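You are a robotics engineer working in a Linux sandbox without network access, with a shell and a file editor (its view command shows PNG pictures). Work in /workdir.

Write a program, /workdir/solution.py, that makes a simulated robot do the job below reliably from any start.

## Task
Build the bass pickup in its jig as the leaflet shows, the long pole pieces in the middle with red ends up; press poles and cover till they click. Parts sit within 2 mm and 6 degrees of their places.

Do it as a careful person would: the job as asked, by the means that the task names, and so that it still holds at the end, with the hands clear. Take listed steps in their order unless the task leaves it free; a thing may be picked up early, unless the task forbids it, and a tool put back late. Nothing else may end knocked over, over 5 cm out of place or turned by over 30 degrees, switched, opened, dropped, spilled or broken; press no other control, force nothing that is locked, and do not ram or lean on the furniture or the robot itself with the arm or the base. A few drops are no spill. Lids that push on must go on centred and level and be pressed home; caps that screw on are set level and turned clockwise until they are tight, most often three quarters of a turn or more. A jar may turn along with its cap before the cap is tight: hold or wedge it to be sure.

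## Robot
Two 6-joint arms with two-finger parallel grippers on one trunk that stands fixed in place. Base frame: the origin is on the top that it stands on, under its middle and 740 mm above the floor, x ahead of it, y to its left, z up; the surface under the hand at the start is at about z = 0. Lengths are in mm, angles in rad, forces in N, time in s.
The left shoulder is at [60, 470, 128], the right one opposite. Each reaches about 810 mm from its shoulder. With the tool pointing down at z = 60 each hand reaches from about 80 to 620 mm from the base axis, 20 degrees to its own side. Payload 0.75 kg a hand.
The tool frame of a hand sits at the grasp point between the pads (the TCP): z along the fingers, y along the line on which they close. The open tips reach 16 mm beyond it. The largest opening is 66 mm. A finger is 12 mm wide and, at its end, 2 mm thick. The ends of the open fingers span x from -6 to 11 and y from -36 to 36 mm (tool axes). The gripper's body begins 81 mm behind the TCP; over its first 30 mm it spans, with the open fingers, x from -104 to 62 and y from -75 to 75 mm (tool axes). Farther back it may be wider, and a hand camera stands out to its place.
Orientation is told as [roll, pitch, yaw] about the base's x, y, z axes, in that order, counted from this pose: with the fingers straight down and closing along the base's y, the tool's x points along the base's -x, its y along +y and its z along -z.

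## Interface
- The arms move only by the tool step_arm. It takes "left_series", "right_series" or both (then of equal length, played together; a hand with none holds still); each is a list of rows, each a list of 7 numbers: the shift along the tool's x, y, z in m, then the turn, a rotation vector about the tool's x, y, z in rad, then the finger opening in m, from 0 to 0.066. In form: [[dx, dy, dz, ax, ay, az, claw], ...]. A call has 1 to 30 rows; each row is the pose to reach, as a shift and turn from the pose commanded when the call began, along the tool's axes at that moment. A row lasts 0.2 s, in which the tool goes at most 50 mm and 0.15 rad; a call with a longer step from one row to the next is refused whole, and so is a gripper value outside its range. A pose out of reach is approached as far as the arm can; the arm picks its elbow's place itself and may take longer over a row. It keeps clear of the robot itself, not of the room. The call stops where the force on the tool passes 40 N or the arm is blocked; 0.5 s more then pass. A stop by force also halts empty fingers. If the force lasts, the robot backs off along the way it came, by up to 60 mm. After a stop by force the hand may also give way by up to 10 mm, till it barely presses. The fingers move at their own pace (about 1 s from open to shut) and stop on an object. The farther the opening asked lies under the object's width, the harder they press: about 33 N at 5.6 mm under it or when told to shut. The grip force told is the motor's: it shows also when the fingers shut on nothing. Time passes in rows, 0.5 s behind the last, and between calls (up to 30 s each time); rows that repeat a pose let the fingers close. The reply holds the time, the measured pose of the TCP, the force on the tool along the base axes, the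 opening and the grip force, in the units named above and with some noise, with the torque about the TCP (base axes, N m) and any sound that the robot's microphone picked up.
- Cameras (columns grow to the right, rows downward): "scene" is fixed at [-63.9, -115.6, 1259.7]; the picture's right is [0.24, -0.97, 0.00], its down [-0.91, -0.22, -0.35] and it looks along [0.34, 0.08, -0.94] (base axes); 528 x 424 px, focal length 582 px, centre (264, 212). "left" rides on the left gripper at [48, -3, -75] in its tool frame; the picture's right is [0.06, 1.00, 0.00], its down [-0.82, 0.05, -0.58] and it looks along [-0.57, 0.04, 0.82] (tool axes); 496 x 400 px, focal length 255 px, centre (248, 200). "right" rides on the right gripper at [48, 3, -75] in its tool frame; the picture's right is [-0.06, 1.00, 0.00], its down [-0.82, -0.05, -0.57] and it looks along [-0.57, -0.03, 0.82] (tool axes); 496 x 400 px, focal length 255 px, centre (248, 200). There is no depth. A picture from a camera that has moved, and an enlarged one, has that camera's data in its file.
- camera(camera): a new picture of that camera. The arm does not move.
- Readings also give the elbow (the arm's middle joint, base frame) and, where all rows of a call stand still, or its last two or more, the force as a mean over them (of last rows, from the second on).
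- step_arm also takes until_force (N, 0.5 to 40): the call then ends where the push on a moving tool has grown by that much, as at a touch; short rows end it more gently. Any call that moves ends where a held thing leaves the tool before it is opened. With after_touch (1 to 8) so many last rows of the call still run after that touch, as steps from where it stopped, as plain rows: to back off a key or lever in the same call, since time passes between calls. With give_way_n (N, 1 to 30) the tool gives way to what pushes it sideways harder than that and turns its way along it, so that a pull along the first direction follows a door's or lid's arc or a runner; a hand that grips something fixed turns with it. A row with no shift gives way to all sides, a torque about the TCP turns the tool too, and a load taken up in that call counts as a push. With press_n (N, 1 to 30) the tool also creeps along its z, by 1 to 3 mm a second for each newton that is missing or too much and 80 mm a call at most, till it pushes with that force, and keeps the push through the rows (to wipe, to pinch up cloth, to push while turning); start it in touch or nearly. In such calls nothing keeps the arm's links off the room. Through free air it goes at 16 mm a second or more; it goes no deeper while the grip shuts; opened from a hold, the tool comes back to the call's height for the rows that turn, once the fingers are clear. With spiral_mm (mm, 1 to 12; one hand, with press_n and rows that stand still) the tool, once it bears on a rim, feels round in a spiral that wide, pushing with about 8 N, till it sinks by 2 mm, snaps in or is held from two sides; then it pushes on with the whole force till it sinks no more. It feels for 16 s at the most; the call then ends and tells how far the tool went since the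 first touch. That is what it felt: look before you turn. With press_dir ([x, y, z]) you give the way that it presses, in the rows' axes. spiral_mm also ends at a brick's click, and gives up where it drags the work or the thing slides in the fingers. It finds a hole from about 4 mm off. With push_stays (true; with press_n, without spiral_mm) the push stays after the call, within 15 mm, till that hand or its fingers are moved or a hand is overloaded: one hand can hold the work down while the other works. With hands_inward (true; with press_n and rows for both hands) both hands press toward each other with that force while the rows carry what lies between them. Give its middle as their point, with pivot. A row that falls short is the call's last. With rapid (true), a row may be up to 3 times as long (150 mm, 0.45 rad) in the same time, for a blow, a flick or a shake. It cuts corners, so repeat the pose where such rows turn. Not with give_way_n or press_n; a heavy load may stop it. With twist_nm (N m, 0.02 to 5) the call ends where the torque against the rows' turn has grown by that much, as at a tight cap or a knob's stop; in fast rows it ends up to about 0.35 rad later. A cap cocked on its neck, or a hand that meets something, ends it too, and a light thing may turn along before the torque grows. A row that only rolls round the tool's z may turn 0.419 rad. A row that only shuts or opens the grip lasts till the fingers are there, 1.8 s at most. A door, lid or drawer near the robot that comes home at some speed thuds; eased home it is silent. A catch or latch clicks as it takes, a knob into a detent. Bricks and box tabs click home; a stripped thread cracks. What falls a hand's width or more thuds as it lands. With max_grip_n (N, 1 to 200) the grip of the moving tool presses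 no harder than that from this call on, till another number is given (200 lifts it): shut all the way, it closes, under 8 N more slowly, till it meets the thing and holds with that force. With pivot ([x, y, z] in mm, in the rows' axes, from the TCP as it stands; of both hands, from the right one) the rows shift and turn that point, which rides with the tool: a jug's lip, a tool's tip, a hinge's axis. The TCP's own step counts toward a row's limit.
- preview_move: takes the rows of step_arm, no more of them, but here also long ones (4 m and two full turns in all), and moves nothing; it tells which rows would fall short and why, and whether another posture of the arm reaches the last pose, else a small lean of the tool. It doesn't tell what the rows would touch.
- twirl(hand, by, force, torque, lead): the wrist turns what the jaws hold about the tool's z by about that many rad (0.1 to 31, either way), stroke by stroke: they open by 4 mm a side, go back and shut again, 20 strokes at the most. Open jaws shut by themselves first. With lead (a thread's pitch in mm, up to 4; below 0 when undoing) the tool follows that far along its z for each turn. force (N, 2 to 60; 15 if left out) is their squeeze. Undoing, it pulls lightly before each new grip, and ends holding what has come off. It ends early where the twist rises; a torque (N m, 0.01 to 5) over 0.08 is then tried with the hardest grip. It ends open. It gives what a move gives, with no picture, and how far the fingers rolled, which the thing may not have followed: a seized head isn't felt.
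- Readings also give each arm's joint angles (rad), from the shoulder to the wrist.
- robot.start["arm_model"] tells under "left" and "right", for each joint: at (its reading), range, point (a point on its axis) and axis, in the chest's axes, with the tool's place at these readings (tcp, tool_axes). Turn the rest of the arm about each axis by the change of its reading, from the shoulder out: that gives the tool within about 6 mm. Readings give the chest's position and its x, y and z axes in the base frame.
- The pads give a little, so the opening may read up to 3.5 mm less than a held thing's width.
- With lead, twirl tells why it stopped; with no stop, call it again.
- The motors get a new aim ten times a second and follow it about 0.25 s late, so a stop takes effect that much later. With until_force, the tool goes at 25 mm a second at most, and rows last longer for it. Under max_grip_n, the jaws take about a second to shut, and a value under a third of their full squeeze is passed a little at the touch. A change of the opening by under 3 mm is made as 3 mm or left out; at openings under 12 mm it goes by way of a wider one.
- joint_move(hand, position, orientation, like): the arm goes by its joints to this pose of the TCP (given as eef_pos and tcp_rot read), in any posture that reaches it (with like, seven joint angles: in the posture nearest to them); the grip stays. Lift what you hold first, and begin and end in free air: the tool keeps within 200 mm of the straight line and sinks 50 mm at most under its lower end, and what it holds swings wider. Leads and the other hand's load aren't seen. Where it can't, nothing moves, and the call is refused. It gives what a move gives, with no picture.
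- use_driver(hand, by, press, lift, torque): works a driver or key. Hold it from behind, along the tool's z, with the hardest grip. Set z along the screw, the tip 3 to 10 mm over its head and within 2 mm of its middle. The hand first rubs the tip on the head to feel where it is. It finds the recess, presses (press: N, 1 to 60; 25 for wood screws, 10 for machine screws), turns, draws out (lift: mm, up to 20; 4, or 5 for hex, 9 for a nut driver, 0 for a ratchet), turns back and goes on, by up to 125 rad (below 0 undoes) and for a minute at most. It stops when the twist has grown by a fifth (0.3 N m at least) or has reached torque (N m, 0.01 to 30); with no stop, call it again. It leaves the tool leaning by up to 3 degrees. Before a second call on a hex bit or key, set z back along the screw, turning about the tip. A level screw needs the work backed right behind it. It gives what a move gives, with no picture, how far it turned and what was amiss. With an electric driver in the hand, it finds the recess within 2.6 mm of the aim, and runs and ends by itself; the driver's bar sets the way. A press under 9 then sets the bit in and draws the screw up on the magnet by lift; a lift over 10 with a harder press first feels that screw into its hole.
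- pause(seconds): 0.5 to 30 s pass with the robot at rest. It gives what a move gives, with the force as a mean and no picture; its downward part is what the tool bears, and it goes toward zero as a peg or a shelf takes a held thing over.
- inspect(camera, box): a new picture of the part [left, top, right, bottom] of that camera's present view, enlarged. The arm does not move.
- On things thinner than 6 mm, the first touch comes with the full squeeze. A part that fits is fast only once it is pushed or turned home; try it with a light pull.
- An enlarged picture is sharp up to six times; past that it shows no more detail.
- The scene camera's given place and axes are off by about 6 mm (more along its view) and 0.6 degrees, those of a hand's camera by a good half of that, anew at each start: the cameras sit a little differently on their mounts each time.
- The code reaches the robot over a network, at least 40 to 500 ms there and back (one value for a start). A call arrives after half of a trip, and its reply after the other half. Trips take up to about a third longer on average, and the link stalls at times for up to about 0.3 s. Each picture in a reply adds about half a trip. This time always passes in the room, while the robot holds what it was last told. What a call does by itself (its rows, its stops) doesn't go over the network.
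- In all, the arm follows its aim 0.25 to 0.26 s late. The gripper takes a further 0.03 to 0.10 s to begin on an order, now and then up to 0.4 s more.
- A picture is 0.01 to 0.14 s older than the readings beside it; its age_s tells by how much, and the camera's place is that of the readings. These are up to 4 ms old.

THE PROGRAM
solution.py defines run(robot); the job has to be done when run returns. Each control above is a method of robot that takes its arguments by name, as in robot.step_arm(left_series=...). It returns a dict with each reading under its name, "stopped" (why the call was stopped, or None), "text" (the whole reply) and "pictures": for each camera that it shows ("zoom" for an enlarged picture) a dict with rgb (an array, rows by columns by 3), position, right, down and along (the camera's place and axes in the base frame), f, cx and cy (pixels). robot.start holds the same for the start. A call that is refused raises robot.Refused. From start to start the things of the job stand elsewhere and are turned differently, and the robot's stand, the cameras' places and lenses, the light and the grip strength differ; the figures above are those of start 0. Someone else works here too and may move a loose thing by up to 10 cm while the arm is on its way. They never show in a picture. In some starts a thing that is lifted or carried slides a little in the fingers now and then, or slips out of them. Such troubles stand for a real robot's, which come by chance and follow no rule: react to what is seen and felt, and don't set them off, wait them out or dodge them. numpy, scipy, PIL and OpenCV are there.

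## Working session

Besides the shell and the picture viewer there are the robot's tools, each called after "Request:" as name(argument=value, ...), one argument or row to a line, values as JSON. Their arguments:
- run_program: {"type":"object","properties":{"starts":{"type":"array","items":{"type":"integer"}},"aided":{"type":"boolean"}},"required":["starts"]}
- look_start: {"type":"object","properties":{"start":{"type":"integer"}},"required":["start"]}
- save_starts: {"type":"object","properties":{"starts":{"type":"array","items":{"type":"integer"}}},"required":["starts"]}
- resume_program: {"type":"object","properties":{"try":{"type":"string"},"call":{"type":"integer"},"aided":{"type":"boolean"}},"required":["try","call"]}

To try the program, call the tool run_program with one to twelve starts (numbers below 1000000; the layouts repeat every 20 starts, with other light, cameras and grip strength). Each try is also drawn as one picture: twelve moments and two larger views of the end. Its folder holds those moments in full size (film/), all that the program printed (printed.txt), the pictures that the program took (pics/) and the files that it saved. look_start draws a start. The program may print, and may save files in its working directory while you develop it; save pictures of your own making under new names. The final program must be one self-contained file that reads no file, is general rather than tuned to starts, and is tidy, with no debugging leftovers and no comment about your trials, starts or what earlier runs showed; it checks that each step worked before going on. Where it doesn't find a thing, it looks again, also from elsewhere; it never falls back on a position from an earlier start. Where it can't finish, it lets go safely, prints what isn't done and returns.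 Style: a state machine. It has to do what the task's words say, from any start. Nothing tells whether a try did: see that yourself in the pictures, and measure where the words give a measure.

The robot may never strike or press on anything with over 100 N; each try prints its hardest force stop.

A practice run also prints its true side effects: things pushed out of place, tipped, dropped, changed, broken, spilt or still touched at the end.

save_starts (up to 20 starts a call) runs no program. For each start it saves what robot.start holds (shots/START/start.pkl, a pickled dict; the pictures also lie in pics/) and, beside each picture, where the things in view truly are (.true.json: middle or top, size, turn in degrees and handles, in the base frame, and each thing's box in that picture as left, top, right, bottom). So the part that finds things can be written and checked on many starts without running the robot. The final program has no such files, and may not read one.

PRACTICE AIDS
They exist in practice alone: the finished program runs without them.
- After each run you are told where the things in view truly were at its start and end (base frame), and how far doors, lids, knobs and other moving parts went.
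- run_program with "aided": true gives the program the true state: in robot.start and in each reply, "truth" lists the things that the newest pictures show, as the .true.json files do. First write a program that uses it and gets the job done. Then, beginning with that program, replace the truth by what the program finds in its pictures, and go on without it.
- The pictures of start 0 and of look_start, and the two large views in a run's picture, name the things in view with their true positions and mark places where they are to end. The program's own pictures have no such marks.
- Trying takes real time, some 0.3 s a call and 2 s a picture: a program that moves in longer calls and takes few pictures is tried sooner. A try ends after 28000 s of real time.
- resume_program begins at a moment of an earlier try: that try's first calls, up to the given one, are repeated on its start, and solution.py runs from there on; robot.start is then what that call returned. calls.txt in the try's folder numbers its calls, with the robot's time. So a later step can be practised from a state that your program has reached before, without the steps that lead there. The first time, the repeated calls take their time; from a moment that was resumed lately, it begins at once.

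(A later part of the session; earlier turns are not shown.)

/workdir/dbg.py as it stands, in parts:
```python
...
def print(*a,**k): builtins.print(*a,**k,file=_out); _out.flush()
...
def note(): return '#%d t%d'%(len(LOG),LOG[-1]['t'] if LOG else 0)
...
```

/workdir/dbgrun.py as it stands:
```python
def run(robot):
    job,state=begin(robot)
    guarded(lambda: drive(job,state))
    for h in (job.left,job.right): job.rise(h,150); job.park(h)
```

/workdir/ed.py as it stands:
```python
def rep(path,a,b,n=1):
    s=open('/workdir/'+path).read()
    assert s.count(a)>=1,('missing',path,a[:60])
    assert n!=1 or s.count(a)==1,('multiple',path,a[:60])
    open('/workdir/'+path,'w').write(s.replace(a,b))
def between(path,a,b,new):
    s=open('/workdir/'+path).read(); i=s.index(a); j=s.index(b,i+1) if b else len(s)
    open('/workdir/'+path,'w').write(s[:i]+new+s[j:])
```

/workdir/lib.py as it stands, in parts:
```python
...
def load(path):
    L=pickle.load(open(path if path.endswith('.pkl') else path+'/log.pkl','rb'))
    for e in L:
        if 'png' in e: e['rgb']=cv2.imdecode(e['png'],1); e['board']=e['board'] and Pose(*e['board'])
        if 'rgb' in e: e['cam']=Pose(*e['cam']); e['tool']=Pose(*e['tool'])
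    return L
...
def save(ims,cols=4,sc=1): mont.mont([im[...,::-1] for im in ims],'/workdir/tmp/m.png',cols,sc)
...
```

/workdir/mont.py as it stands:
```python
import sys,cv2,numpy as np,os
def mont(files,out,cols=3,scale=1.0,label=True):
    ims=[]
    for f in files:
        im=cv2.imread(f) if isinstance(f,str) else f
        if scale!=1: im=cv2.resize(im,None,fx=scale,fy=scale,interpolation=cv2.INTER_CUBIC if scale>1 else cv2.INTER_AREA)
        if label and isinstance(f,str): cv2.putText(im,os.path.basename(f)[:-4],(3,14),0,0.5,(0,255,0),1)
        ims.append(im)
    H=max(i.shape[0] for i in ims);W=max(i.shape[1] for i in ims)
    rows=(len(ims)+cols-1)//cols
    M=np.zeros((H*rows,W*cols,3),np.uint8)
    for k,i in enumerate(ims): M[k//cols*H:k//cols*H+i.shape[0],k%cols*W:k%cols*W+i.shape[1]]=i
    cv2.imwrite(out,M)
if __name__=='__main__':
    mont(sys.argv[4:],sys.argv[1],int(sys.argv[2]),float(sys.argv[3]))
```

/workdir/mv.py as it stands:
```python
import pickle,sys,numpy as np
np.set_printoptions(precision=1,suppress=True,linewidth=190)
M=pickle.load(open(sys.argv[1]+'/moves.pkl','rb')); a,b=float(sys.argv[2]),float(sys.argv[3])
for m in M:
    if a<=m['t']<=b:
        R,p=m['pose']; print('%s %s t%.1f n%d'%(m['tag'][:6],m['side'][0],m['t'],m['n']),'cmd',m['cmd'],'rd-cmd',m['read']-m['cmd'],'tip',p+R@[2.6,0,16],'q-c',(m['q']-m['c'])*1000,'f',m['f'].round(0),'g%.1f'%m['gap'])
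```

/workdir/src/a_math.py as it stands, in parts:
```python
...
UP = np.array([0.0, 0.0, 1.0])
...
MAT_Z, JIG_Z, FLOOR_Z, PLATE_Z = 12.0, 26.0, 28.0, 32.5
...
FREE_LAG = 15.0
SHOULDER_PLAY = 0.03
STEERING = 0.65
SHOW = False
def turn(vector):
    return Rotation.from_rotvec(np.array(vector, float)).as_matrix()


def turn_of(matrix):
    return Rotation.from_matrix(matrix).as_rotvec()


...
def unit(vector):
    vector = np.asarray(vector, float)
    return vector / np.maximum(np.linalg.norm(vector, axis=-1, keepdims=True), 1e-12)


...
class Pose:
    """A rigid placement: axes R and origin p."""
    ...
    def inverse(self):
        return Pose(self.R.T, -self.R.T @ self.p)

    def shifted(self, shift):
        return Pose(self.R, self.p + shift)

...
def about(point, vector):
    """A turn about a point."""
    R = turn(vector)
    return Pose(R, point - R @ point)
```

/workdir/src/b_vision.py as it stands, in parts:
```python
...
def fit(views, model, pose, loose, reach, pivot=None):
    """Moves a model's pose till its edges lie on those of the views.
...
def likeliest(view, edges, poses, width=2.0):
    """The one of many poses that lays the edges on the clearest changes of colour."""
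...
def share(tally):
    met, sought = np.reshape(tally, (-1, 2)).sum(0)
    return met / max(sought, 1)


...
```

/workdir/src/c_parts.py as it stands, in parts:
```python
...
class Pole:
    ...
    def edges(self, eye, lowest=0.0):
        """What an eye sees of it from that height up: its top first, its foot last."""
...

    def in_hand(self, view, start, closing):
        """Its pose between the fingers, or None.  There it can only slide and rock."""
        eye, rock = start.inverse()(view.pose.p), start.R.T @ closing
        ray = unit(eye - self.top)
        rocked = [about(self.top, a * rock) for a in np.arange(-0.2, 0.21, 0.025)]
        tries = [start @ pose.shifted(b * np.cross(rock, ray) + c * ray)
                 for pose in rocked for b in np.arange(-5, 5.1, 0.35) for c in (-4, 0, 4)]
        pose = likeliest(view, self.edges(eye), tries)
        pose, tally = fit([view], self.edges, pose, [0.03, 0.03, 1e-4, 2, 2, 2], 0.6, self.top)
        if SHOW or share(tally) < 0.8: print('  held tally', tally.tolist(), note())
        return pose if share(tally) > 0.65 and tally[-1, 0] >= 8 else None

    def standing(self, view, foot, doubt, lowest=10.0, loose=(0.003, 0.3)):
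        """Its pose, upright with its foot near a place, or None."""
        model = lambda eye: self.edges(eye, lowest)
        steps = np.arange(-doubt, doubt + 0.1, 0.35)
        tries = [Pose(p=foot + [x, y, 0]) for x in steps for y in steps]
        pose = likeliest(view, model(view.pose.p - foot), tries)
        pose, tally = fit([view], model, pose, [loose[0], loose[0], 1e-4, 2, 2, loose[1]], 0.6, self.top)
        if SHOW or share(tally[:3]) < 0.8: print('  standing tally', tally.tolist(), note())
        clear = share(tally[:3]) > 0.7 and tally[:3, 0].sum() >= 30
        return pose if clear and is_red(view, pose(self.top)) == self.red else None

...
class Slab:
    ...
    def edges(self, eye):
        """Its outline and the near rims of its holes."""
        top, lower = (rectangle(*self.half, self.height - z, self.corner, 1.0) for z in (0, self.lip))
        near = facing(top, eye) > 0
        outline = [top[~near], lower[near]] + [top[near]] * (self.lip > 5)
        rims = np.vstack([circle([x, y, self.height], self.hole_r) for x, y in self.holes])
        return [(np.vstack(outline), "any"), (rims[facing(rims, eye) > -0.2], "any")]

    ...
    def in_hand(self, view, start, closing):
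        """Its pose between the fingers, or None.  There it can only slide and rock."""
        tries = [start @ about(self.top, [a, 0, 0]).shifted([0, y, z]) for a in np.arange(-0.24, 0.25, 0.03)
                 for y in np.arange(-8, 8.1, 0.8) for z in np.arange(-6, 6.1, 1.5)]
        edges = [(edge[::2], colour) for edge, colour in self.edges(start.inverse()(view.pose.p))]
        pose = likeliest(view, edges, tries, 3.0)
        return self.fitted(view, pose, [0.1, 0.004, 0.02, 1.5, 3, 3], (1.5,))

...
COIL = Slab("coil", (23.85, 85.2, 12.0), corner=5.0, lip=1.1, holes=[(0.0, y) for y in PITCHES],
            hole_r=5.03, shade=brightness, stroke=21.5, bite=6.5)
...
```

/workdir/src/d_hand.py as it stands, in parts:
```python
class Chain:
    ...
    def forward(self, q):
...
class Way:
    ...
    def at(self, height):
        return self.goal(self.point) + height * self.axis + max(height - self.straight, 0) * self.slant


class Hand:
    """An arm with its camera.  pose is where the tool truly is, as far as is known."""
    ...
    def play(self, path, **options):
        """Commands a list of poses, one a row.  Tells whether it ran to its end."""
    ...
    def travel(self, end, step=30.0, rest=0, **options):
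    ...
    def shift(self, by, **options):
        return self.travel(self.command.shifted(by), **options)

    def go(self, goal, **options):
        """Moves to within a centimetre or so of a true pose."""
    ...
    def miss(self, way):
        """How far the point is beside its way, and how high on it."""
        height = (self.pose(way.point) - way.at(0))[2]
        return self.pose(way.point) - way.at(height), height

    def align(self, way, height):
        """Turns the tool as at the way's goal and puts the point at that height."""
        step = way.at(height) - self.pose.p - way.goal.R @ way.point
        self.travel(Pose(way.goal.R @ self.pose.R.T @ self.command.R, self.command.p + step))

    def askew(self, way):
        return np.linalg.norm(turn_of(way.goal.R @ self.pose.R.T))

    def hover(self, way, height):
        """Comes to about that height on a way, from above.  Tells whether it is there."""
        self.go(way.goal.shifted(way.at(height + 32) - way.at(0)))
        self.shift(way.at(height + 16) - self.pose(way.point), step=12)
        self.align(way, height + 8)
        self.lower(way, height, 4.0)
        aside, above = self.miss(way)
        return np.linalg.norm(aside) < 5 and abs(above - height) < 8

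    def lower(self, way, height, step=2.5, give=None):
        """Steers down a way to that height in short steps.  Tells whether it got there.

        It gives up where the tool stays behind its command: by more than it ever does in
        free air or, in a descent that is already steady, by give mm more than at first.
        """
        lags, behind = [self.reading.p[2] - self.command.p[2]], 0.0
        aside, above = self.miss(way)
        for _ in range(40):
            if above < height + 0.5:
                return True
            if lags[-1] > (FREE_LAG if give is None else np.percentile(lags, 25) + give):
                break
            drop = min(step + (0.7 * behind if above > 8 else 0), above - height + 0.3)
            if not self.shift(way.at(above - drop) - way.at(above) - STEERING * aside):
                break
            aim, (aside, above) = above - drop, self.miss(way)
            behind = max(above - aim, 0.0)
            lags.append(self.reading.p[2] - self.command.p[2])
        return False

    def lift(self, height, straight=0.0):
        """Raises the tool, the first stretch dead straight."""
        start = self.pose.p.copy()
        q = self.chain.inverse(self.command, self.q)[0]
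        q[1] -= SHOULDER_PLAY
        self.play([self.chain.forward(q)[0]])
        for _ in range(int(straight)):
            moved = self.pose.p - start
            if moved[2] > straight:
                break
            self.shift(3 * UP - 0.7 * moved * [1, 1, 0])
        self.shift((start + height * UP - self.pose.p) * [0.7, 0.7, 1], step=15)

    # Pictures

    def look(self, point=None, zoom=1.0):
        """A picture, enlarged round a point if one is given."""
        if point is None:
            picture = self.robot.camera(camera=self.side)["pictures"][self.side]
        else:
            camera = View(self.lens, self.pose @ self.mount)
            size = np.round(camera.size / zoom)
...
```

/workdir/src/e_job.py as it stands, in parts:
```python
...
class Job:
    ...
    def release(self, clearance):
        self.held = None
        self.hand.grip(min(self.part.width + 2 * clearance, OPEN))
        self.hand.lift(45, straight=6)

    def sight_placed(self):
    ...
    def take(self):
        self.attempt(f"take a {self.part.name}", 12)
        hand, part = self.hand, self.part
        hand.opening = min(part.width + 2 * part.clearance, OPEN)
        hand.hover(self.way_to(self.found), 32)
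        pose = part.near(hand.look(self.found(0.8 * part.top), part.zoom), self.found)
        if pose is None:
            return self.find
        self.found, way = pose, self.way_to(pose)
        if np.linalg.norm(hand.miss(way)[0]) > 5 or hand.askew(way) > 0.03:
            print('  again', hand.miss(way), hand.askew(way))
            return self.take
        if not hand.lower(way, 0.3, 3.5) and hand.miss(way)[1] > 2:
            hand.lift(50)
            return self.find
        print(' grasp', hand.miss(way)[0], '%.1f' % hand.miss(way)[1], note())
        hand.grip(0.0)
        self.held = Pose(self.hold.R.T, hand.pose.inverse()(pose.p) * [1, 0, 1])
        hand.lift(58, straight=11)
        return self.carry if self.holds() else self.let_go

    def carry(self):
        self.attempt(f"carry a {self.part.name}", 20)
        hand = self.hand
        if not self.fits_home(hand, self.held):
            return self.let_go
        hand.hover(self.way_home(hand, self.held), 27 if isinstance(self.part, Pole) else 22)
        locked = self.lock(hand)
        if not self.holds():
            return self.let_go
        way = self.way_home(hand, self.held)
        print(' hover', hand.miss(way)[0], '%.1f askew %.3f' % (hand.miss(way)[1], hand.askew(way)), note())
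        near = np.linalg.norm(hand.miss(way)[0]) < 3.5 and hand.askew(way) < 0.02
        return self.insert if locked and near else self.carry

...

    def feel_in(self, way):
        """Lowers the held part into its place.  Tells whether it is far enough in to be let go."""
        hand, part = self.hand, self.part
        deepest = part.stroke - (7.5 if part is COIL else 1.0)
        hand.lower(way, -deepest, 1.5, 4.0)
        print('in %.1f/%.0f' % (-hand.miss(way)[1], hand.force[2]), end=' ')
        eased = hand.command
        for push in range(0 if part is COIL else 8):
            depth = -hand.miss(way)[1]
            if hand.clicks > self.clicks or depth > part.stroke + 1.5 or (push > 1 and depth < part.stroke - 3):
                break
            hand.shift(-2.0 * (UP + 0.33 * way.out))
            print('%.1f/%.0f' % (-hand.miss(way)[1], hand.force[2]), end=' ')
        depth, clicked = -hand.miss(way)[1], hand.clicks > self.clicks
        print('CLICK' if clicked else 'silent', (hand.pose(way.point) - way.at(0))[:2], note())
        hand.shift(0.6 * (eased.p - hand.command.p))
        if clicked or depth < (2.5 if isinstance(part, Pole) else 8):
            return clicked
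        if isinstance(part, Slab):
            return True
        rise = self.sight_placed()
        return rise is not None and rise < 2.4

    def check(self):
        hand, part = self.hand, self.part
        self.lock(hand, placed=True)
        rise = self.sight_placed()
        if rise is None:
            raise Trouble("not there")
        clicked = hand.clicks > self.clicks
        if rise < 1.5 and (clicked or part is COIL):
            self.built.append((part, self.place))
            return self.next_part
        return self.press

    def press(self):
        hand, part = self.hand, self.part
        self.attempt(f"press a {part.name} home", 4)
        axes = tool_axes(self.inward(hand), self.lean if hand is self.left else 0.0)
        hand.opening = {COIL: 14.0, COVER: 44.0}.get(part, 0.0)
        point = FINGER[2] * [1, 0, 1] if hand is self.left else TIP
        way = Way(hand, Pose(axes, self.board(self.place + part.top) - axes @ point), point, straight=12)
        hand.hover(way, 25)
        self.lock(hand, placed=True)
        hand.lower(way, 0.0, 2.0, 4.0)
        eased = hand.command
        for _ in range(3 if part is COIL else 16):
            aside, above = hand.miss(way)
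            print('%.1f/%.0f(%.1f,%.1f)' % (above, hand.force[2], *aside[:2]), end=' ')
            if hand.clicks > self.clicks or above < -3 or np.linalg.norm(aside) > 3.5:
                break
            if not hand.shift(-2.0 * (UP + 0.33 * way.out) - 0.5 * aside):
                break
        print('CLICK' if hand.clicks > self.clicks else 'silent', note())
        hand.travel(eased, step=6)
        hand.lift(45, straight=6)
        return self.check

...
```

```bash
cd /workdir; python3 - <<'P'
from ed import *
between('src/d_hand.py','    def align(','    # Pictures','''    def askew(self, way):
        return np.linalg.norm(turn_of(way.goal.R @ self.pose.R.T))

    def hover(self, way, height):
        """Comes to about that height on a way, from well above, so that the descent is steady."""
        self.go(way.goal.shifted(way.at(height + 46) - way.at(0)))
        self.lower(way, height + 12, 11.0)
        self.lower(way, height + 1, 4.5)

    def lower(self, way, height, step=2.5, give=None):
        """Steers down a way to that height in short steps.  Tells whether it got there.

        It gives up where the tool stays behind its command: by more than it ever does in
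        free air or, in a descent that is already steady, by give mm more than at first.
        """
        lags = [self.reading.p[2] - self.command.p[2]]
        for _ in range(40):
            aside, above = self.miss(way)
            if above < height + 0.2 * step:
                return True
            if lags[-1] > (FREE_LAG if give is None else np.percentile(lags, 25) + give):
                break
            drop = min(step, above - height + 0.3)
            move = way.at(above - drop) - way.at(above) - STEERING * aside
            twist = np.eye(3)
            if above > 14 and self.askew(way) > 0.012:
                twist = turn(STEERING * turn_of(way.goal.R @ self.pose.R.T))
            arm = self.pose.R @ way.point
            if not self.travel(Pose(twist @ self.command.R, self.command.p + move + arm - twist @ arm)):
                break
            lags.append(self.reading.p[2] - self.command.p[2])
        return False

    def push(self, way, newtons):
        """Presses about that much harder, straight down at the way's point."""
        force = -newtons * UP
        torque = self.chain.forward(self.q)[1].T @ np.r_[force, np.cross(self.reading.R @ way.point, force)]
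        aims = self.chain.inverse(self.command, self.q)[0] + torque / STIFFNESS
        return self.play([self.chain.forward(aims)[0]])

    def lift(self, height, straight=0.0):
        """Takes up the joints' play and raises the tool, the first stretch dead straight."""
        start = self.pose.p.copy()
        self.play([self.chain.forward(self.q - RISING)[0]])
        for _ in range(int(straight)):
            moved = self.pose.p - start
            if moved[2] > straight:
                break
            self.shift(3 * UP - 0.7 * moved * [1, 1, 0])
        self.shift((start + height * UP - self.pose.p) * [0.7, 0.7, 1], step=15)

''')
rep('src/a_math.py','SHOULDER_PLAY = 0.03\n','''STIFFNESS = np.array([280, 280, 450, 100, 100, 100]) * 1e3  # N mm to the rad
RISING = np.array([0, 0.022, 0.007, -0.002, 0.005, 0])  # How far the joints trail as the tool rises.
''')
between('src/c_parts.py','    def in_hand(self, view, start, closing):\n        """Its pose between the fingers, or None.  There it can only slide and rock."""\n        eye, rock','    def standing(','''    def in_hand(self, view, start, closing, lowest=0.0):
        """Its pose between the fingers, or None.  There it can only slide and rock."""
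        model = lambda eye: self.edges(eye, lowest)
        eye, rock = start.inverse()(view.pose.p), start.R.T @ closing
        ray = unit(eye - self.top)
        rocked = [about(self.top, a * rock) for a in ([0] if lowest else np.arange(-0.2, 0.21, 0.025))]
        tries = [start @ pose.shifted(b * np.cross(rock, ray) + c * ray)
                 for pose in rocked for b in np.arange(-5, 5.1, 0.35) for c in (-4, 0, 4)]
        pose = likeliest(view, model(eye), tries)
        pose, tally = fit([view], model, pose, [0.03, 0.03, 1e-4, 3, 3, 3], 0.6, self.top)
        if SHOW or share(tally) < 0.8: print('  held tally', tally.tolist(), note())
        return pose if share(tally) > 0.65 and (lowest or tally[-1, 0] >= 8) else None

''')
between('src/e_job.py','    def feel_in(','    def check(','''    def bear_down(self, way, limit):
        """Presses in steps till a click is heard or the force reaches limit(depth)."""
        hand = self.hand
        for _ in range(24):
            aside, above = hand.miss(way)
            print('%.1f/%.0f' % (-above, hand.force[2]), end=' ')
            if hand.clicks > self.clicks or hand.force[2] > limit(-above) or np.linalg.norm(aside) > 3.5:
                break
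            if not hand.push(way, 4.5 if hand.force[2] < 5 else 3.0):
                break
        print('CLICK' if hand.clicks > self.clicks else 'silent', hand.miss(way)[0][:2], hand.force, note())

    def feel_in(self, way):
        """Lowers the held part into its place.  Tells whether it is far enough in to be let go."""
        hand, part = self.hand, self.part
        entered = 2.2 if isinstance(part, Pole) else 7.0 if part is COIL else 9.0
        deepest = part.stroke + (-9.0 if part is COIL else 1.5)
        hand.lower(way, -min(deepest + 1.5, part.stroke - 1), 1.5, 4.0)
        eased = hand.command
        self.bear_down(way, lambda depth: -99 if depth > deepest else 9 if depth < entered else 24)
        depth, clicked = -hand.miss(way)[1], hand.clicks > self.clicks
        hand.travel(eased, step=12)
        if clicked or depth < entered or isinstance(part, Slab):
            return clicked or depth >= entered
        start = hand.pose @ self.held
        pose = part.in_hand(hand.look(start(part.top), part.zoom), start, hand.pose.R[:, 1], 10.0)
        print('  top', pose and pose(part.top) - self.board(self.place + part.top))
        return pose is not None and pose(part.top)[2] < FLOOR_Z + part.height + 2.5

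''')
between('src/e_job.py',"        for _ in range(3 if part is COIL else 16):","        hand.lift(45, straight=6)\n        return self.check","""        self.bear_down(way, lambda depth: -99 if depth > 3 else 12 if part is COIL else 33)
        hand.travel(eased, step=12)
""")
rep('src/e_job.py','''        near = np.linalg.norm(hand.miss(way)[0]) < 3.5 and hand.askew(way) < 0.02''','''        near = np.linalg.norm(hand.miss(way)[0]) < 4.5 and hand.miss(way)[1] > 16 and hand.askew(way) < 0.05''')
rep('src/e_job.py','> 5 or hand.askew(way) > 0.03:','> 6 or hand.askew(way) > 0.08:')
P
./build.sh dbg.py dbgrun.py
```

```text
(no output)
```

Request:
run_program(
  starts=[0,10],
)

```text
start 0: the program ran to its end; ended at 204 s after 215 calls; force stops 0; side effects: none; picture: runs/021_start0/film.png
truly, at the start (base frame, mm): pickup coil middle [393.0, -140.0, 18.0], turned -3.0 degrees; pickup coil middle [486.0, -223.0, 18.0], turned -98.0 degrees; short pole piece middle [380.0, 165.0, 23.0], turned -90.0 degrees; long pole piece middle [425.0, 165.0, 25.0], turned -90.0 degrees; long pole piece middle [335.0, 165.0, 25.0], turned -90.0 degrees; short pole piece middle [380.0, 81.0, 23.0], turned -90.0 degrees; short pole piece middle [425.0, 81.0, 23.0], turned -90.0 degrees; long pole piece middle [380.0, 123.0, 25.0], turned -90.0 degrees; long pole piece middle [425.0, 123.0, 25.0], turned -90.0 degrees; short pole piece middle [335.0, 123.0, 23.0], turned -90.0 degrees; pickup cover middle [211.0, -132.0, 18.0], turned -89.0 degrees; pickup baseplate middle [345.0, -50.0, 29.0], turned -90.0 degrees; pickup project board middle [365.0, -50.0, 16.0], turned -90.0 degrees; pickup leaflet middle [636.0, -56.0, 133.0], turned -88.0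 degrees; tour t-shirt middle [364.0, 436.0, 35.0], its own corners (two of the hem, then the upper outer ends) [[388.0, 376.0, 1.0], [341.0, 427.0, 1.0], [375.0, 542.0, 1.0], [403.0, 460.0, 1.0]], the middle of its top edge [386.0, 452.0, 77.0], 17% lying open
truly, at the end (base frame, mm): pickup coil middle [393.0, -140.0, 18.0], turned -3.0 degrees; pickup coil middle [486.0, -223.0, 18.0], turned -98.0 degrees; long pole piece middle [357.0, -60.0, 42.0], turned -87.0 degrees; pickup cover middle [210.0, -132.0, 18.0], turned -89.0 degrees; tour t-shirt middle [364.0, 436.0, 35.0], its own corners (two of the hem, then the upper outer ends) [[388.0, 376.0, 1.0], [341.0, 427.0, 1.0], [375.0, 542.0, 1.0], [403.0, 460.0, 1.0]], the middle of its top edge [386.0, 452.0, 77.0], 17% lying open; orange patch plug middle [292.0, -489.0, 7.0], turned 172.0 degrees; red patch plug middle [253.0, -489.0, 7.0], turned 8.0 degrees; orange patch plug middle [328.0, -489.0, 7.0], turned 11.0 degrees; red patch plug middle [217.0, -489.0, 7.0], turned 155.0 degrees; pickup baseplate middle [345.0, -50.0, 29.0], turned -90.0 degrees; orange patch lead middle [310.0, -600.0, 3.0]; red patch lead middle [235.0, -600.0, 3.0]; pickup project board middle [365.0, -50.0, 16.0], turned -90.0 degrees

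start 10: the program ran to its end; ended at 69 s after 68 calls; force stops 0; side effects: pickup pole is still touched; picture: runs/021_start10/film.png
truly, at the start (base frame, mm): pickup coil middle [487.0, -133.0, 18.0], turned 127.0 degrees; pickup coil middle [468.0, 90.0, 18.0], turned 100.0 degrees; short pole piece middle [380.0, 165.0, 23.0], turned -90.0 degrees; long pole piece middle [425.0, 165.0, 25.0], turned -90.0 degrees; long pole piece middle [335.0, 165.0, 25.0], turned -90.0 degrees; short pole piece middle [380.0, 81.0, 23.0], turned -90.0 degrees; short pole piece middle [425.0, 81.0, 23.0], turned -90.0 degrees; long pole piece middle [380.0, 123.0, 25.0], turned -90.0 degrees; long pole piece middle [425.0, 123.0, 25.0], turned -90.0 degrees; short pole piece middle [335.0, 123.0, 23.0], turned -90.0 degrees; pickup cover middle [228.0, -174.0, 22.0], turned -169.0 degrees; pickup baseplate middle [345.0, -50.0, 29.0], turned -90.0 degrees; pickup project board middle [365.0, -50.0, 16.0], turned -90.0 degrees; pickup leaflet middle [635.0, -50.0, 133.0], turned -90.0 degrees; tour t-shirt middle [364.0, 436.0, 35.0], its own corners (two of the hem, then the upper outer ends) [[388.0, 376.0, 1.0], [341.0, 427.0, 1.0], [375.0, 542.0, 1.0], [403.0, 460.0, 1.0]], the middle of its top edge [386.0, 452.0, 77.0], 17% lying open; orange patch plug middle [328.0, -489.0, 7.0], turned 11.0 degrees
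truly, at the end (base frame, mm): pickup coil middle [487.0, -133.0, 18.0], turned 127.0 degrees; pickup coil middle [468.0, 90.0, 18.0], turned 100.0 degrees; short pole piece middle [380.0, 165.0, 23.0], turned -90.0 degrees; long pole piece middle [425.0, 165.0, 25.0], turned -90.0 degrees; long pole piece middle [335.0, 165.0, 25.0], turned -90.0 degrees; short pole piece middle [380.0, 81.0, 23.0], turned -90.0 degrees; short pole piece middle [425.0, 81.0, 23.0], turned -90.0 degrees; long pole piece middle [274.0, 331.0, 226.0], turned -9.0 degrees; long pole piece middle [425.0, 123.0, 25.0], turned -90.0 degrees; short pole piece middle [335.0, 123.0, 23.0], turned -90.0 degrees; pickup cover middle [228.0, -174.0, 22.0], turned -169.0 degrees; orange patch plug middle [292.0, -489.0, 7.0], turned 172.0 degrees; orange patch plug middle [328.0, -489.0, 7.0], turned 11.0 degrees; red patch plug middle [253.0, -489.0, 7.0], turned 8.0 degrees; red patch plug middle [217.0, -489.0, 7.0], turned 155.0 degrees; pickup baseplate middle [345.0, -50.0, 29.0], turned -90.0 degrees
```

```bash
cd /workdir; for d in runs/021_*; do echo $d; cat $d/dbg.txt | grep -v ' hold ' | cut -c1-240 | head -70; echo; done;  python3 mv.py runs/021_start10 35 66 | cut -c1-170
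```

```text
runs/021_start0
PART 0 long pole #12 t32
 grasp [-0.03  0.44  0.  ] -0.0 #15 t45
  slid [ 0.64 -0.04 -0.28] -0.3 #16 t63
 hover [ 3.16 -2.12  0.  ] 25.0 askew 0.028 #18 t68
 aim [0.65 0.31] 2.7 askew 0.006 2.4/0 3.8/1 4.3/8 4.4/7 4.2/8 4.4/8 4.4/7 5.1/9 5.4/17 6.7/17 silent [-1.05  3.44] [ 3.5 -4.5 16.9] #20 t72
  held tally [[20, 20], [0, 16], [19, 19], [0, 0], [0, 0]] #21 t95
  top [-0.35 -2.09 -3.61]
 placed [-0.13  0.59  0.79] tilt 0.4 #23 t102
-9.2/1 -1.5/-2 -1.4/2 -1.1/2 silent [-2.1   3.49] [ 2.1 -4.6  2.4] #24 t107
 placed [ 0.03 -0.17  1.06] tilt 0.4 #26 t127
-6.9/0 -4.6/2 -3.0/2 -1.1/1 silent [-2.35  3.25] [-4.9  6.7  1.2] #27 t131
 placed [ 0.01 -0.22  0.53] tilt 0.4 #29 t152
-8.6/1 -3.7/1 -1.5/1 silent [-2.83  3.3 ] [ 6.2 -8.   0.8] #30 t156
 placed [ 0.01 -0.2   0.45] tilt 0.5 #32 t175
-11.6/1 -9.6/1 -7.3/2 -6.2/2 -2.2/5 silent [-3.26  4.61] [ 2.6 -3.8  4.7] #33 t179
 placed [-0.17 -0.02  0.87] tilt 0.5 #35 t197
TROUBLE too many tries to press a long pole home ['press'] #35 t197

runs/021_start10
PART 0 long pole #14 t35
 grasp [ 0.16 -0.62  0.  ] 0.4 #17 t46
  held tally [[4, 19], [7, 16], [0, 17], [0, 32], [12, 24]] #18 t63
  held tally [[3, 18], [9, 16], [0, 17], [0, 32], [13, 24]] #19 t63
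TROUBLE the part is lost ['let_go'] #19 t63

locate l t35.1 n5 cmd [412.8  55.3 134.6] rd-cmd [ -1.2   0.8 -18.5] tip [409.9  55.9 101.6] q-c [  1.1  42.6 -15.4  -0.7  20.6  -5.6] f [ 12. -15.   1.] g65.9
find_p l t37.1 n6 cmd [387.2 109.8 171.4] rd-cmd [  0.9  -3.2 -14.2] tip [389.  110.4 144.3] q-c [  2.1  42.6 -22.9   2.5  13.7  -1.3] f [ 16. -20.   5.] g65.9
take l t39.6 n7 cmd [399.  121.1 123.6] rd-cmd [ -0.7   0.4 -11. ] tip [400.8 113.6  95.6] q-c [  3.3  29.6 -15.  -15.5  22.   13.4] f [ 14. -12.   0.] g26.1
take l t40.4 n1 cmd [396.  121.8 112.6] rd-cmd [ -1.1   0.8 -11. ] tip [397.  113.7  84.6] q-c [ -0.6  28.5 -11.4  -4.8  21.    5.6] f [ 14. -11.  -0.] g26.1
take l t41.3 n1 cmd [393.9 122.8 101.6] rd-cmd [-0.3  2.3 -9.2] tip [395.9 115.7  75.4] q-c [-4.9 23.3 -8.9 -3.1 20.8 -1.1] f [ 13. -10.  -1.] g26.1
take l t42.1 n1 cmd [392.6 122.4  95.5] rd-cmd [ 0.1  3.3 -7.1] tip [395.  116.1  71.4] q-c [-7.  17.5 -6.7 -3.2 19.9 -3.6] f [12. -9.  0.] g26.1
take l t42.9 n1 cmd [391.6 121.9  91. ] rd-cmd [ 0.5  2.8 -3.9] tip [394.3 115.   70.1] q-c [-7.  12.5 -9.7 -3.5 22.5 -0.8] f [11. -8.  1.] g26.1
take l t43.7 n1 cmd [390.9 122.   86.5] rd-cmd [ 0.   1.5 -1.1] tip [393.2 113.8  68.4] q-c [-3.8  5.6 -7.  -2.  16.2  3. ] f [ 9. -6.  3.] g26.1
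take l t44.5 n1 cmd [390.7 123.1  82. ] rd-cmd [-0.   1.2  2.4] tip [393.1 114.7  67.4] q-c [-3.3 -2.3 -6.3 -2.3 16.1  4.7] f [ 0.  1. -1.] g26.1
take l t45.3 n1 cmd [390.5 123.7  77.5] rd-cmd [0.4 1.1 5.7] tip [393.3 115.1  66.2] q-c [ -2.5  -7.5 -10.6  -8.7  21.1  10. ] f [ 4. -2.  5.] g26.1
take l t46.1 n1 cmd [390.  124.   73.1] rd-cmd [0.6 0.2 8.8] tip [392.9 114.4  64.9] q-c [ -2.2 -14.6  -8.6  -3.4  16.7   1.5] f [ 2. -2.  6.] g26.1
take l t46.9 n1 cmd [389.6 124.9  68.6] rd-cmd [0.  0.4 7. ] tip [391.8 115.7  58.6] q-c [ -1.6 -13.1  -4.6  -2.9  13.2   6.1] f [-4.  4.  2.] g26.1
take l t48.0 n1 cmd [390.2 121.7  65.1] rd-cmd [-1.9  3.2  5. ] tip [390.4 115.5  53.1] q-c [ -4.1 -13.3   0.6  -4.9  22.3   4.6] f [-8.  6.  1.] g26.1
take l t48.9 n1 cmd [391.1 118.7  61.6] rd-cmd [-1.6  3.   4.8] tip [391.5 112.1  49.4] q-c [ -2.7 -13.1   0.5  -9.5  20.1   7.4] f [-6.  5.  2.] g26.1
take l t49.7 n1 cmd [390.9 118.   58.1] rd-cmd [-0.2  2.6  6.6] tip [392.6 110.7  47.7] q-c [ -3.9 -15.5  -1.   -8.2  17.2   6.5] f [-2.  2.  4.] g26.1
take l t50.5 n1 cmd [389.8 118.3  54.6] rd-cmd [1.6 1.  8.8] tip [393.2 109.2  46.3] q-c [ -4.3 -14.6  -9.3  -7.3  18.9   6.2] f [ 3. -2.  5.] g26.1
take l t51.3 n1 cmd [388.1 119.6  51.1] rd-cmd [0.9 1.3 8. ] tip [390.8 110.8  42.1] q-c [ -3.5 -14.7  -7.   -8.6  18.4   9. ] f [ 3. -2.  5.] g26.1
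take l t52.1 n1 cmd [387.3 120.2  47.6] rd-cmd [0.9 1.1 8.3] tip [390.  111.   38.9] q-c [ -3.1 -16.7  -4.4  -7.7  14.8   4.9] f [ 2. -1.  7.] g26.1
take l t52.9 n1 cmd [386.7 120.7  44.1] rd-cmd [0.8 0.8 8.8] tip [389.2 111.2  35.9] q-c [ -2.4 -17.3  -5.4  -8.9  15.9   7. ] f [ 2. -2.  6.] g26.1
take l t53.8 n1 cmd [386.1 121.3  40.6] rd-cmd [0.5 1.  8.7] tip [388.3 111.9  32.3] q-c [ -2.9 -17.7  -4.5  -7.5  17.4   5.4] f [ 2. -2.  7.] g26.1
take l t54.5 n1 cmd [385.7 121.6  37.1] rd-cmd [1.1 0.3 8.9] tip [388.4 111.4  29. ] q-c [ -2.2 -16.1  -8.   -9.4  18.    9.9] f [ 2. -1.  6.] g26.1
take l t55.4 n1 cmd [384.9 122.3  34.3] rd-cmd [1.3 0.1 9.3] tip [387.7 111.8  26.6] q-c [ -2.7 -16.5  -8.2  -7.3  17.9   8.1] f [ 3. -2. 10.] g26.1
take l t56.8 n2 cmd [384.9 122.3  34.3] rd-cmd [-1.6 -1.6  9.2] tip [384.6 110.3  26.5] q-c [  3.2 -16.9  -7.5  -6.1  21.3  14.3] f [ 0. -1.  9.] g8.2
take l t57.6 n1 cmd [387.3 117.6  56.4] rd-cmd [ -4.    3.5 -12.6] tip [384.7 110.7  26.8] q-c [-0.4 21.   7.2 -3.7  6.4  1.1] f [ 3. -2. -7.] g8.2
take l t58.4 n1 cmd [387.3 117.3  59.4] rd-cmd [ -4.9   4.3 -15.6] tip [383.8 111.4  26.8] q-c [-0.3 25.2 10.4 -4.1  5.2  2. ] f [-0.  0. -9.] g8.2
take l t59.2 n1 cmd [387.8 116.5  62.4] rd-cmd [ -5.1   4.9 -16.5] tip [384.1 111.4  28.9] q-c [-1.  26.4 11.2 -3.9  6.8 -0.4] f [-0.  0. -8.] g8.2
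take l t60.1 n1 cmd [388.1 115.9  65.4] rd-cmd [ -4.9   4.8 -15.9] tip [384.7 110.8  32.5] q-c [-0.9 26.3  8.3 -7.3 11.2  1.3] f [-1.  0. -9.] g8.2
take l t61.0 n1 cmd [388.  115.6  68.4] rd-cmd [ -4.4   5.2 -16.3] tip [385.1 110.9  35.1] q-c [-2.6 26.2 10.6 -3.8  7.8 -0.7] f [ -0.  -0. -10.] g8.2
take l t61.8 n1 cmd [387.6 115.3  71.4] rd-cmd [ -3.7   5.1 -15.8] tip [385.5 110.6  38.6] q-c [-3.5 26.7  7.8 -4.5 10.3 -0.4] f [-1.  1. -9.] g8.2
take l t63.2 n4 cmd [386.9 115.2 117.3] rd-cmd [ -2.5   3.7 -16.1] tip [386.8 110.3  84.3] q-c [-2.3 27.   7.7 -4.1  8.6  1. ] f [ 0.  0. -9.] g8.2
```

```bash
cd /workdir; grep hold runs/021_start10/dbg.txt; python3 - <<'P'
from lib import *
A=load('runs/021_start10'); B=load('runs/021_start0')
save([A[i]['rgb'] for i in (14,16,17,18)]+[B[i]['rgb'] for i in (19,20,22,23)],4,0.8)
P
python3 mv.py runs/021_start0 72 122 | cut -c1-170
```

```text
 hold left cost 5.6 lean 0.40 [ 0.   0.  13.5] at [ 35.18 172.92  12.11] tilt 0.1
insert l t72.2 n1 cmd [358.8 -64.7  94.3] rd-cmd [ -0.4   3.8 -21. ] tip [361.7 -68.3  59.4] q-c [-0.8 36.5 -7.7 -9.3 18.6 10.6] f [ 14. -19.  -0.] g8.0
insert l t73.8 n1 cmd [358.4 -63.7  91.8] rd-cmd [ -0.7   3.1 -21.2] tip [361.1 -67.7  56.4] q-c [  0.1  39.  -11.3  -9.3  19.9   5.3] f [ 13. -19.   0.] g8.0
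insert l t74.7 n1 cmd [358.1 -63.3  89.3] rd-cmd [ -0.6   3.4 -20.6] tip [360.9 -67.1  54.5] q-c [ -0.6  38.3 -12.1  -8.6  21.8   2.8] f [ 12. -19.  -1.] g8.0
insert l t75.6 n1 cmd [357.7 -63.2  86.8] rd-cmd [ -0.3   3.4 -19.6] tip [360.8 -67.   53. ] q-c [ -1.2  36.9 -12.4  -8.1  21.6   4.2] f [ 13. -18.  -0.] g8.0
insert l t76.5 n1 cmd [357.1 -63.   84.3] rd-cmd [ -0.2   3.5 -19.3] tip [360.4 -66.7  50.8] q-c [ -0.8  35.9 -11.6  -9.9  20.6   7.4] f [ 12. -18.   0.] g8.0
insert l t77.4 n1 cmd [356.6 -62.8  81.8] rd-cmd [  0.3   3.7 -19.2] tip [360.4 -66.3  48.4] q-c [ -2.1  35.9 -11.7  -8.9  20.1   5.8] f [ 13. -18.  -0.] g8.0
insert l t78.3 n1 cmd [355.9 -62.8  80. ] rd-cmd [  0.8   3.9 -18.7] tip [360.2 -66.1  47.1] q-c [ -3.   36.3 -14.   -8.8  22.3   5.3] f [ 12. -17.   1.] g8.0
insert l t79.2 n1 cmd [355.2 -62.8  78.5] rd-cmd [  0.2   4.3 -19.8] tip [358.9 -65.7  44.5] q-c [ -2.5  36.3 -10.7  -9.   21.1   5.3] f [ 11. -16.  -2.] g8.0
insert l t80.4 n1 cmd [355.3 -63.   77. ] rd-cmd [  0.1   4.  -18.2] tip [359.  -66.2  44.6] q-c [-1.9 32.8 -9.  -9.6 19.   4.7] f [ 11. -16.  -0.] g8.0
insert l t81.3 n1 cmd [355.3 -62.9  75.5] rd-cmd [  0.    3.5 -16.5] tip [358.9 -66.6  44.8] q-c [ -1.4  32.3 -13.6  -9.9  23.1   6.4] f [  9. -12.  -1.] g8.0
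insert l t82.2 n1 cmd [355.3 -62.5  74. ] rd-cmd [ -0.2   2.8 -16. ] tip [358.8 -67.   43.8] q-c [ -0.2  32.1 -14.5 -10.4  21.4   6.1] f [ 11. -16.   2.] g8.0
insert l t83.1 n1 cmd [355.5 -61.9  72.5] rd-cmd [ -0.8   2.5 -15.5] tip [358.4 -66.7  42.8] q-c [  0.7  30.4 -12.4  -9.4  19.3   6.4] f [ 11. -17.   2.] g8.0
insert l t84.0 n1 cmd [355.9 -61.4  71. ] rd-cmd [ -1.1   2.4 -14.7] tip [358.5 -66.3  42.1] q-c [  0.6  28.4 -10.9  -7.5  18.6   3.6] f [ 10. -16.   0.] g8.0
insert l t84.9 n1 cmd [356.2 -61.2  69.5] rd-cmd [ -1.5   2.3 -13.3] tip [358.4 -66.2  42. ] q-c [  1.8  27.8 -15.1 -10.   24.7   6.9] f [  7. -12.   0.] g8.0
insert l t85.8 n1 cmd [355.3 -59.4  62.1] rd-cmd [-0.7  0.9 -7.3] tip [358.4 -65.8  40.6] q-c [  1.4  16.3 -10.3  -6.6  13.1   6.3] f [  7. -10.   1.] g8.0
insert l t86.7 n1 cmd [354.3 -57.4  54.6] rd-cmd [ 0.1 -0.6 -0.4] tip [358.2 -65.4  40.1] q-c [ 0.1  4.1 -6.4  0.2  4.3  4.1] f [ 11. -15.   8.] g8.0
insert l t87.7 n1 cmd [353.6 -56.1  49.7] rd-cmd [ 0.8 -2.   4.5] tip [358.2 -65.5  40. ] q-c [ 0.9 -2.9 -7.9 -0.9  0.6  5.9] f [ 5. -6.  7.] g8.0
insert l t88.6 n1 cmd [352.9 -54.7  44.8] rd-cmd [ 1.4 -3.3  9.5] tip [358.1 -65.4  40.2] q-c [  0.4  -9.4 -10.7   2.1   0.   -1.9] f [  6. -10.   8.] g8.0
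insert l t89.7 n1 cmd [352.1 -53.3  39.9] rd-cmd [ 2.1 -4.5 14.2] tip [358.  -65.2  40. ] q-c [  0.9 -18.9  -6.4   2.3  -8.9   0.2] f [ 2. -2.  8.] g8.0
insert l t90.6 n1 cmd [351.4 -51.9  35. ] rd-cmd [ 3.  -5.5 19.1] tip [358.2 -64.8  39.9] q-c [  0.1 -24.6 -10.7   3.3  -7.3   1.6] f [0. 0. 7.] g8.0
insert l t91.5 n1 cmd [350.6 -50.4  30.2] rd-cmd [ 3.7 -6.1 23.3] tip [358.  -63.8  39.3] q-c [ -1.1 -29.3 -15.7   5.2  -1.8   0.3] f [-2.  6.  9.] g8.0
insert l t92.4 n1 cmd [349.8 -48.9  25.4] rd-cmd [ 4.5 -7.4 27.8] tip [358.  -63.6  39. ] q-c [ -1.1 -36.4 -15.9   6.1  -5.5  -3.7] f [  8. -12.  17.] g8.0
insert l t93.3 n1 cmd [349.  -47.4  20.6] rd-cmd [ 5.4 -7.9 31.3] tip [358.  -62.6  37.7] q-c [ -2.  -42.7 -15.    6.7  -7.8   0.7] f [ 4. -4. 17.] g8.0
insert l t95.0 n5 cmd [356.2 -61.2  69.5] rd-cmd [ -1.2   5.5 -16.7] tip [358.7 -63.   38.6] q-c [-2.  21.   9.  -5.8  8.7  4.3] f [ 2. -3. -2.] g8.0
insert l t96.7 n2 cmd [356.2 -61.2  69.5] rd-cmd [ -0.6   5.4 -16.1] tip [359.3 -63.1  39.2] q-c [ -1.8  22.3   4.1 -10.   12.6   5.6] f [-3.  5. -4.] g18.9
insert l t97.6 n1 cmd [357.7 -59.4  69.6] rd-cmd [ -2.1   3.5 -15.8] tip [359.3 -63.2  39.6] q-c [-0.2 20.8  8.4 -0.5  3.3 -1.1] f [ 0. -2. -3.] g18.9
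insert l t98.5 n1 cmd [357.7 -59.4  72.6] rd-cmd [ -2.5   3.9 -18.6] tip [358.8 -62.8  39.8] q-c [ 0.1 24.4 10.3 -0.6  2.2 -1.7] f [-4.  6. -5.] g18.9
insert l t99.4 n1 cmd [358.  -59.6  75.6] rd-cmd [ -2.7   3.7 -18.9] tip [358.9 -63.1  42.5] q-c [ 0.7 25.3  9.4 -1.2  3.2 -1.9] f [-2.  5. -6.] g18.9
insert l t100.3 n1 cmd [358.2 -59.5  78.6] rd-cmd [ -3.2   4.1 -21.5] tip [358.5 -62.6  42.9] q-c [ 0.8 26.7 15.1  0.3 -1.1 -3.8] f [-3.  3. -7.] g18.9
insert l t101.2 n1 cmd [358.7 -59.7  81.6] rd-cmd [ -3.6   4.  -21.7] tip [358.6 -62.9  45.7] q-c [ 1.5 27.3 14.1 -0.4  1.4 -2.8] f [ 0.  1. -7.] g18.9
insert l t102.6 n3 cmd [359.2 -59.7 120.1] rd-cmd [ -3.2   2.7 -24.6] tip [358.9 -64.2  81.3] q-c [ 1.9 35.8  6.  -0.8 10.3 -2.4] f [-0.  1. -6.] g18.9
press l t104.6 n1 cmd [367.  -70.7 144.6] rd-cmd [-1.8  0.7  0.5] tip [368.1 -76.7 130.4] q-c [  2.7   6.3 -16.2  -3.9  21.3   5.1] f [-14.  22.  -6.] g0.0
press l t105.5 n1 cmd [366.6 -70.1 133.6] rd-cmd [-0.5  0.2 -8.1] tip [369.2 -76.4 110.8] q-c [  2.5  28.8 -33.   -8.3  31.3   6.4] f [  9. -15.   4.] g0.0
press l t106.4 n1 cmd [363.1 -67.9 122.6] rd-cmd [ -0.8   1.9 -20.6] tip [365.5 -72.6  87.3] q-c [  0.6  39.2 -13.9  -5.6  21.4   3.7] f [ 15. -22.   2.] g0.0
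press l t107.3 n1 cmd [360.4 -67.  118.2] rd-cmd [  0.5   2.5 -21. ] tip [364.3 -71.3  82.6] q-c [ -2.6  43.8 -21.6  -3.6  29.1   4.2] f [ 14. -21.   1.] g0.0
press l t108.6 n1 cmd [358.7 -66.4 116.2] rd-cmd [  1.    3.  -21.1] tip [363.2 -70.5  81.1] q-c [ -4.1  40.6 -14.6  -2.2  22.4  -0.2] f [ 15. -21.   1.] g0.0
press l t109.5 n1 cmd [357.3 -66.9 114.2] rd-cmd [  0.8   2.7 -21. ] tip [361.6 -71.4  79.1] q-c [ -3.5  40.4 -14.3  -1.9  21.2  -1.7] f [ 13. -21.   1.] g0.0
press l t110.4 n1 cmd [356.7 -66.7 112.2] rd-cmd [  1.1   1.9 -19.8] tip [361.3 -72.   78.3] q-c [ -3.2  43.9 -24.7  -2.7  27.8   0.3] f [ 14. -21.   1.] g0.0
press l t111.3 n1 cmd [356.2 -66.1 110.2] rd-cmd [ -0.    2.2 -20.4] tip [359.7 -71.1  75.7] q-c [ -1.4  41.9 -19.4  -4.2  26.    2. ] f [ 14. -21.   1.] g0.0
press l t112.2 n1 cmd [356.5 -65.8 108.2] rd-cmd [ -0.5   2.1 -19.4] tip [359.6 -70.9  74.7] q-c [ -0.8  38.9 -16.8  -4.1  24.1   4.5] f [ 14. -21.   2.] g0.0
press l t113.1 n1 cmd [356.7 -65.6 106.2] rd-cmd [ -0.5   1.8 -19. ] tip [359.8 -71.   73.1] q-c [  0.2  39.3 -18.8  -6.5  24.4   6.8] f [ 13. -19.   1.] g0.0
press l t114.0 n1 cmd [356.5 -65.1 104.2] rd-cmd [ -0.7   1.9 -19.6] tip [359.4 -70.4  70.5] q-c [  0.2  38.8 -15.9  -5.7  22.4   4.2] f [ 13. -19.   1.] g0.0
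press l t115.0 n1 cmd [356.3 -64.9 102.2] rd-cmd [ -0.1   1.5 -18.1] tip [359.9 -70.6  70. ] q-c [  0.2  39.7 -22.3  -7.6  25.9   6. ] f [ 12. -19.   0.] g0.0
press l t115.8 n1 cmd [355.8 -64.5 100.2] rd-cmd [ -0.4   2.4 -20.9] tip [359.1 -69.3  65.2] q-c [ -0.2  40.4 -14.7  -7.3  21.1   5.9] f [ 13. -20.   2.] g0.0
press l t116.8 n1 cmd [355.9 -65.   98.2] rd-cmd [ -0.3   2.7 -18.7] tip [359.3 -69.5  65.4] q-c [ -1.   36.7 -14.9  -6.2  23.4   5.4] f [ 12. -17.   0.] g0.0
press l t117.7 n1 cmd [355.8 -65.4  96.2] rd-cmd [  0.2   2.6 -17.2] tip [359.8 -70.   64.9] q-c [ -0.8  33.5 -13.5  -8.4  20.4   7. ] f [ 12. -16.   1.] g0.0
press l t118.6 n1 cmd [355.5 -65.5  94.2] rd-cmd [  0.7   2.3 -14.9] tip [360.  -70.5  65.2] q-c [ -2.4  32.5 -18.3  -5.1  23.6   5.1] f [ 10. -14.   1.] g0.0
press l t119.5 n1 cmd [354.7 -63.9  86.6] rd-cmd [ -0.3   3.1 -14.9] tip [358.2 -68.   57.6] q-c [-1.4 22.4  2.  -3.9  6.6  1.9] f [ 5. -9. -2.] g0.0
press l t120.4 n1 cmd [353.9 -62.3  79.1] rd-cmd [ 0.3  1.8 -7.5] tip [357.9 -67.7  57.5] q-c [-1.5 13.1 -2.5 -2.2  6.9 -1.9] f [  8. -10.   2.] g0.0
press l t121.3 n1 cmd [353.1 -60.5  71.7] rd-cmd [ 0.4  1.  -0.4] tip [357.2 -66.6  57.1] q-c [-1.   2.  -3.9 -2.6  8.   1.3] f [ 2. -5.  2.] g0.0
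```

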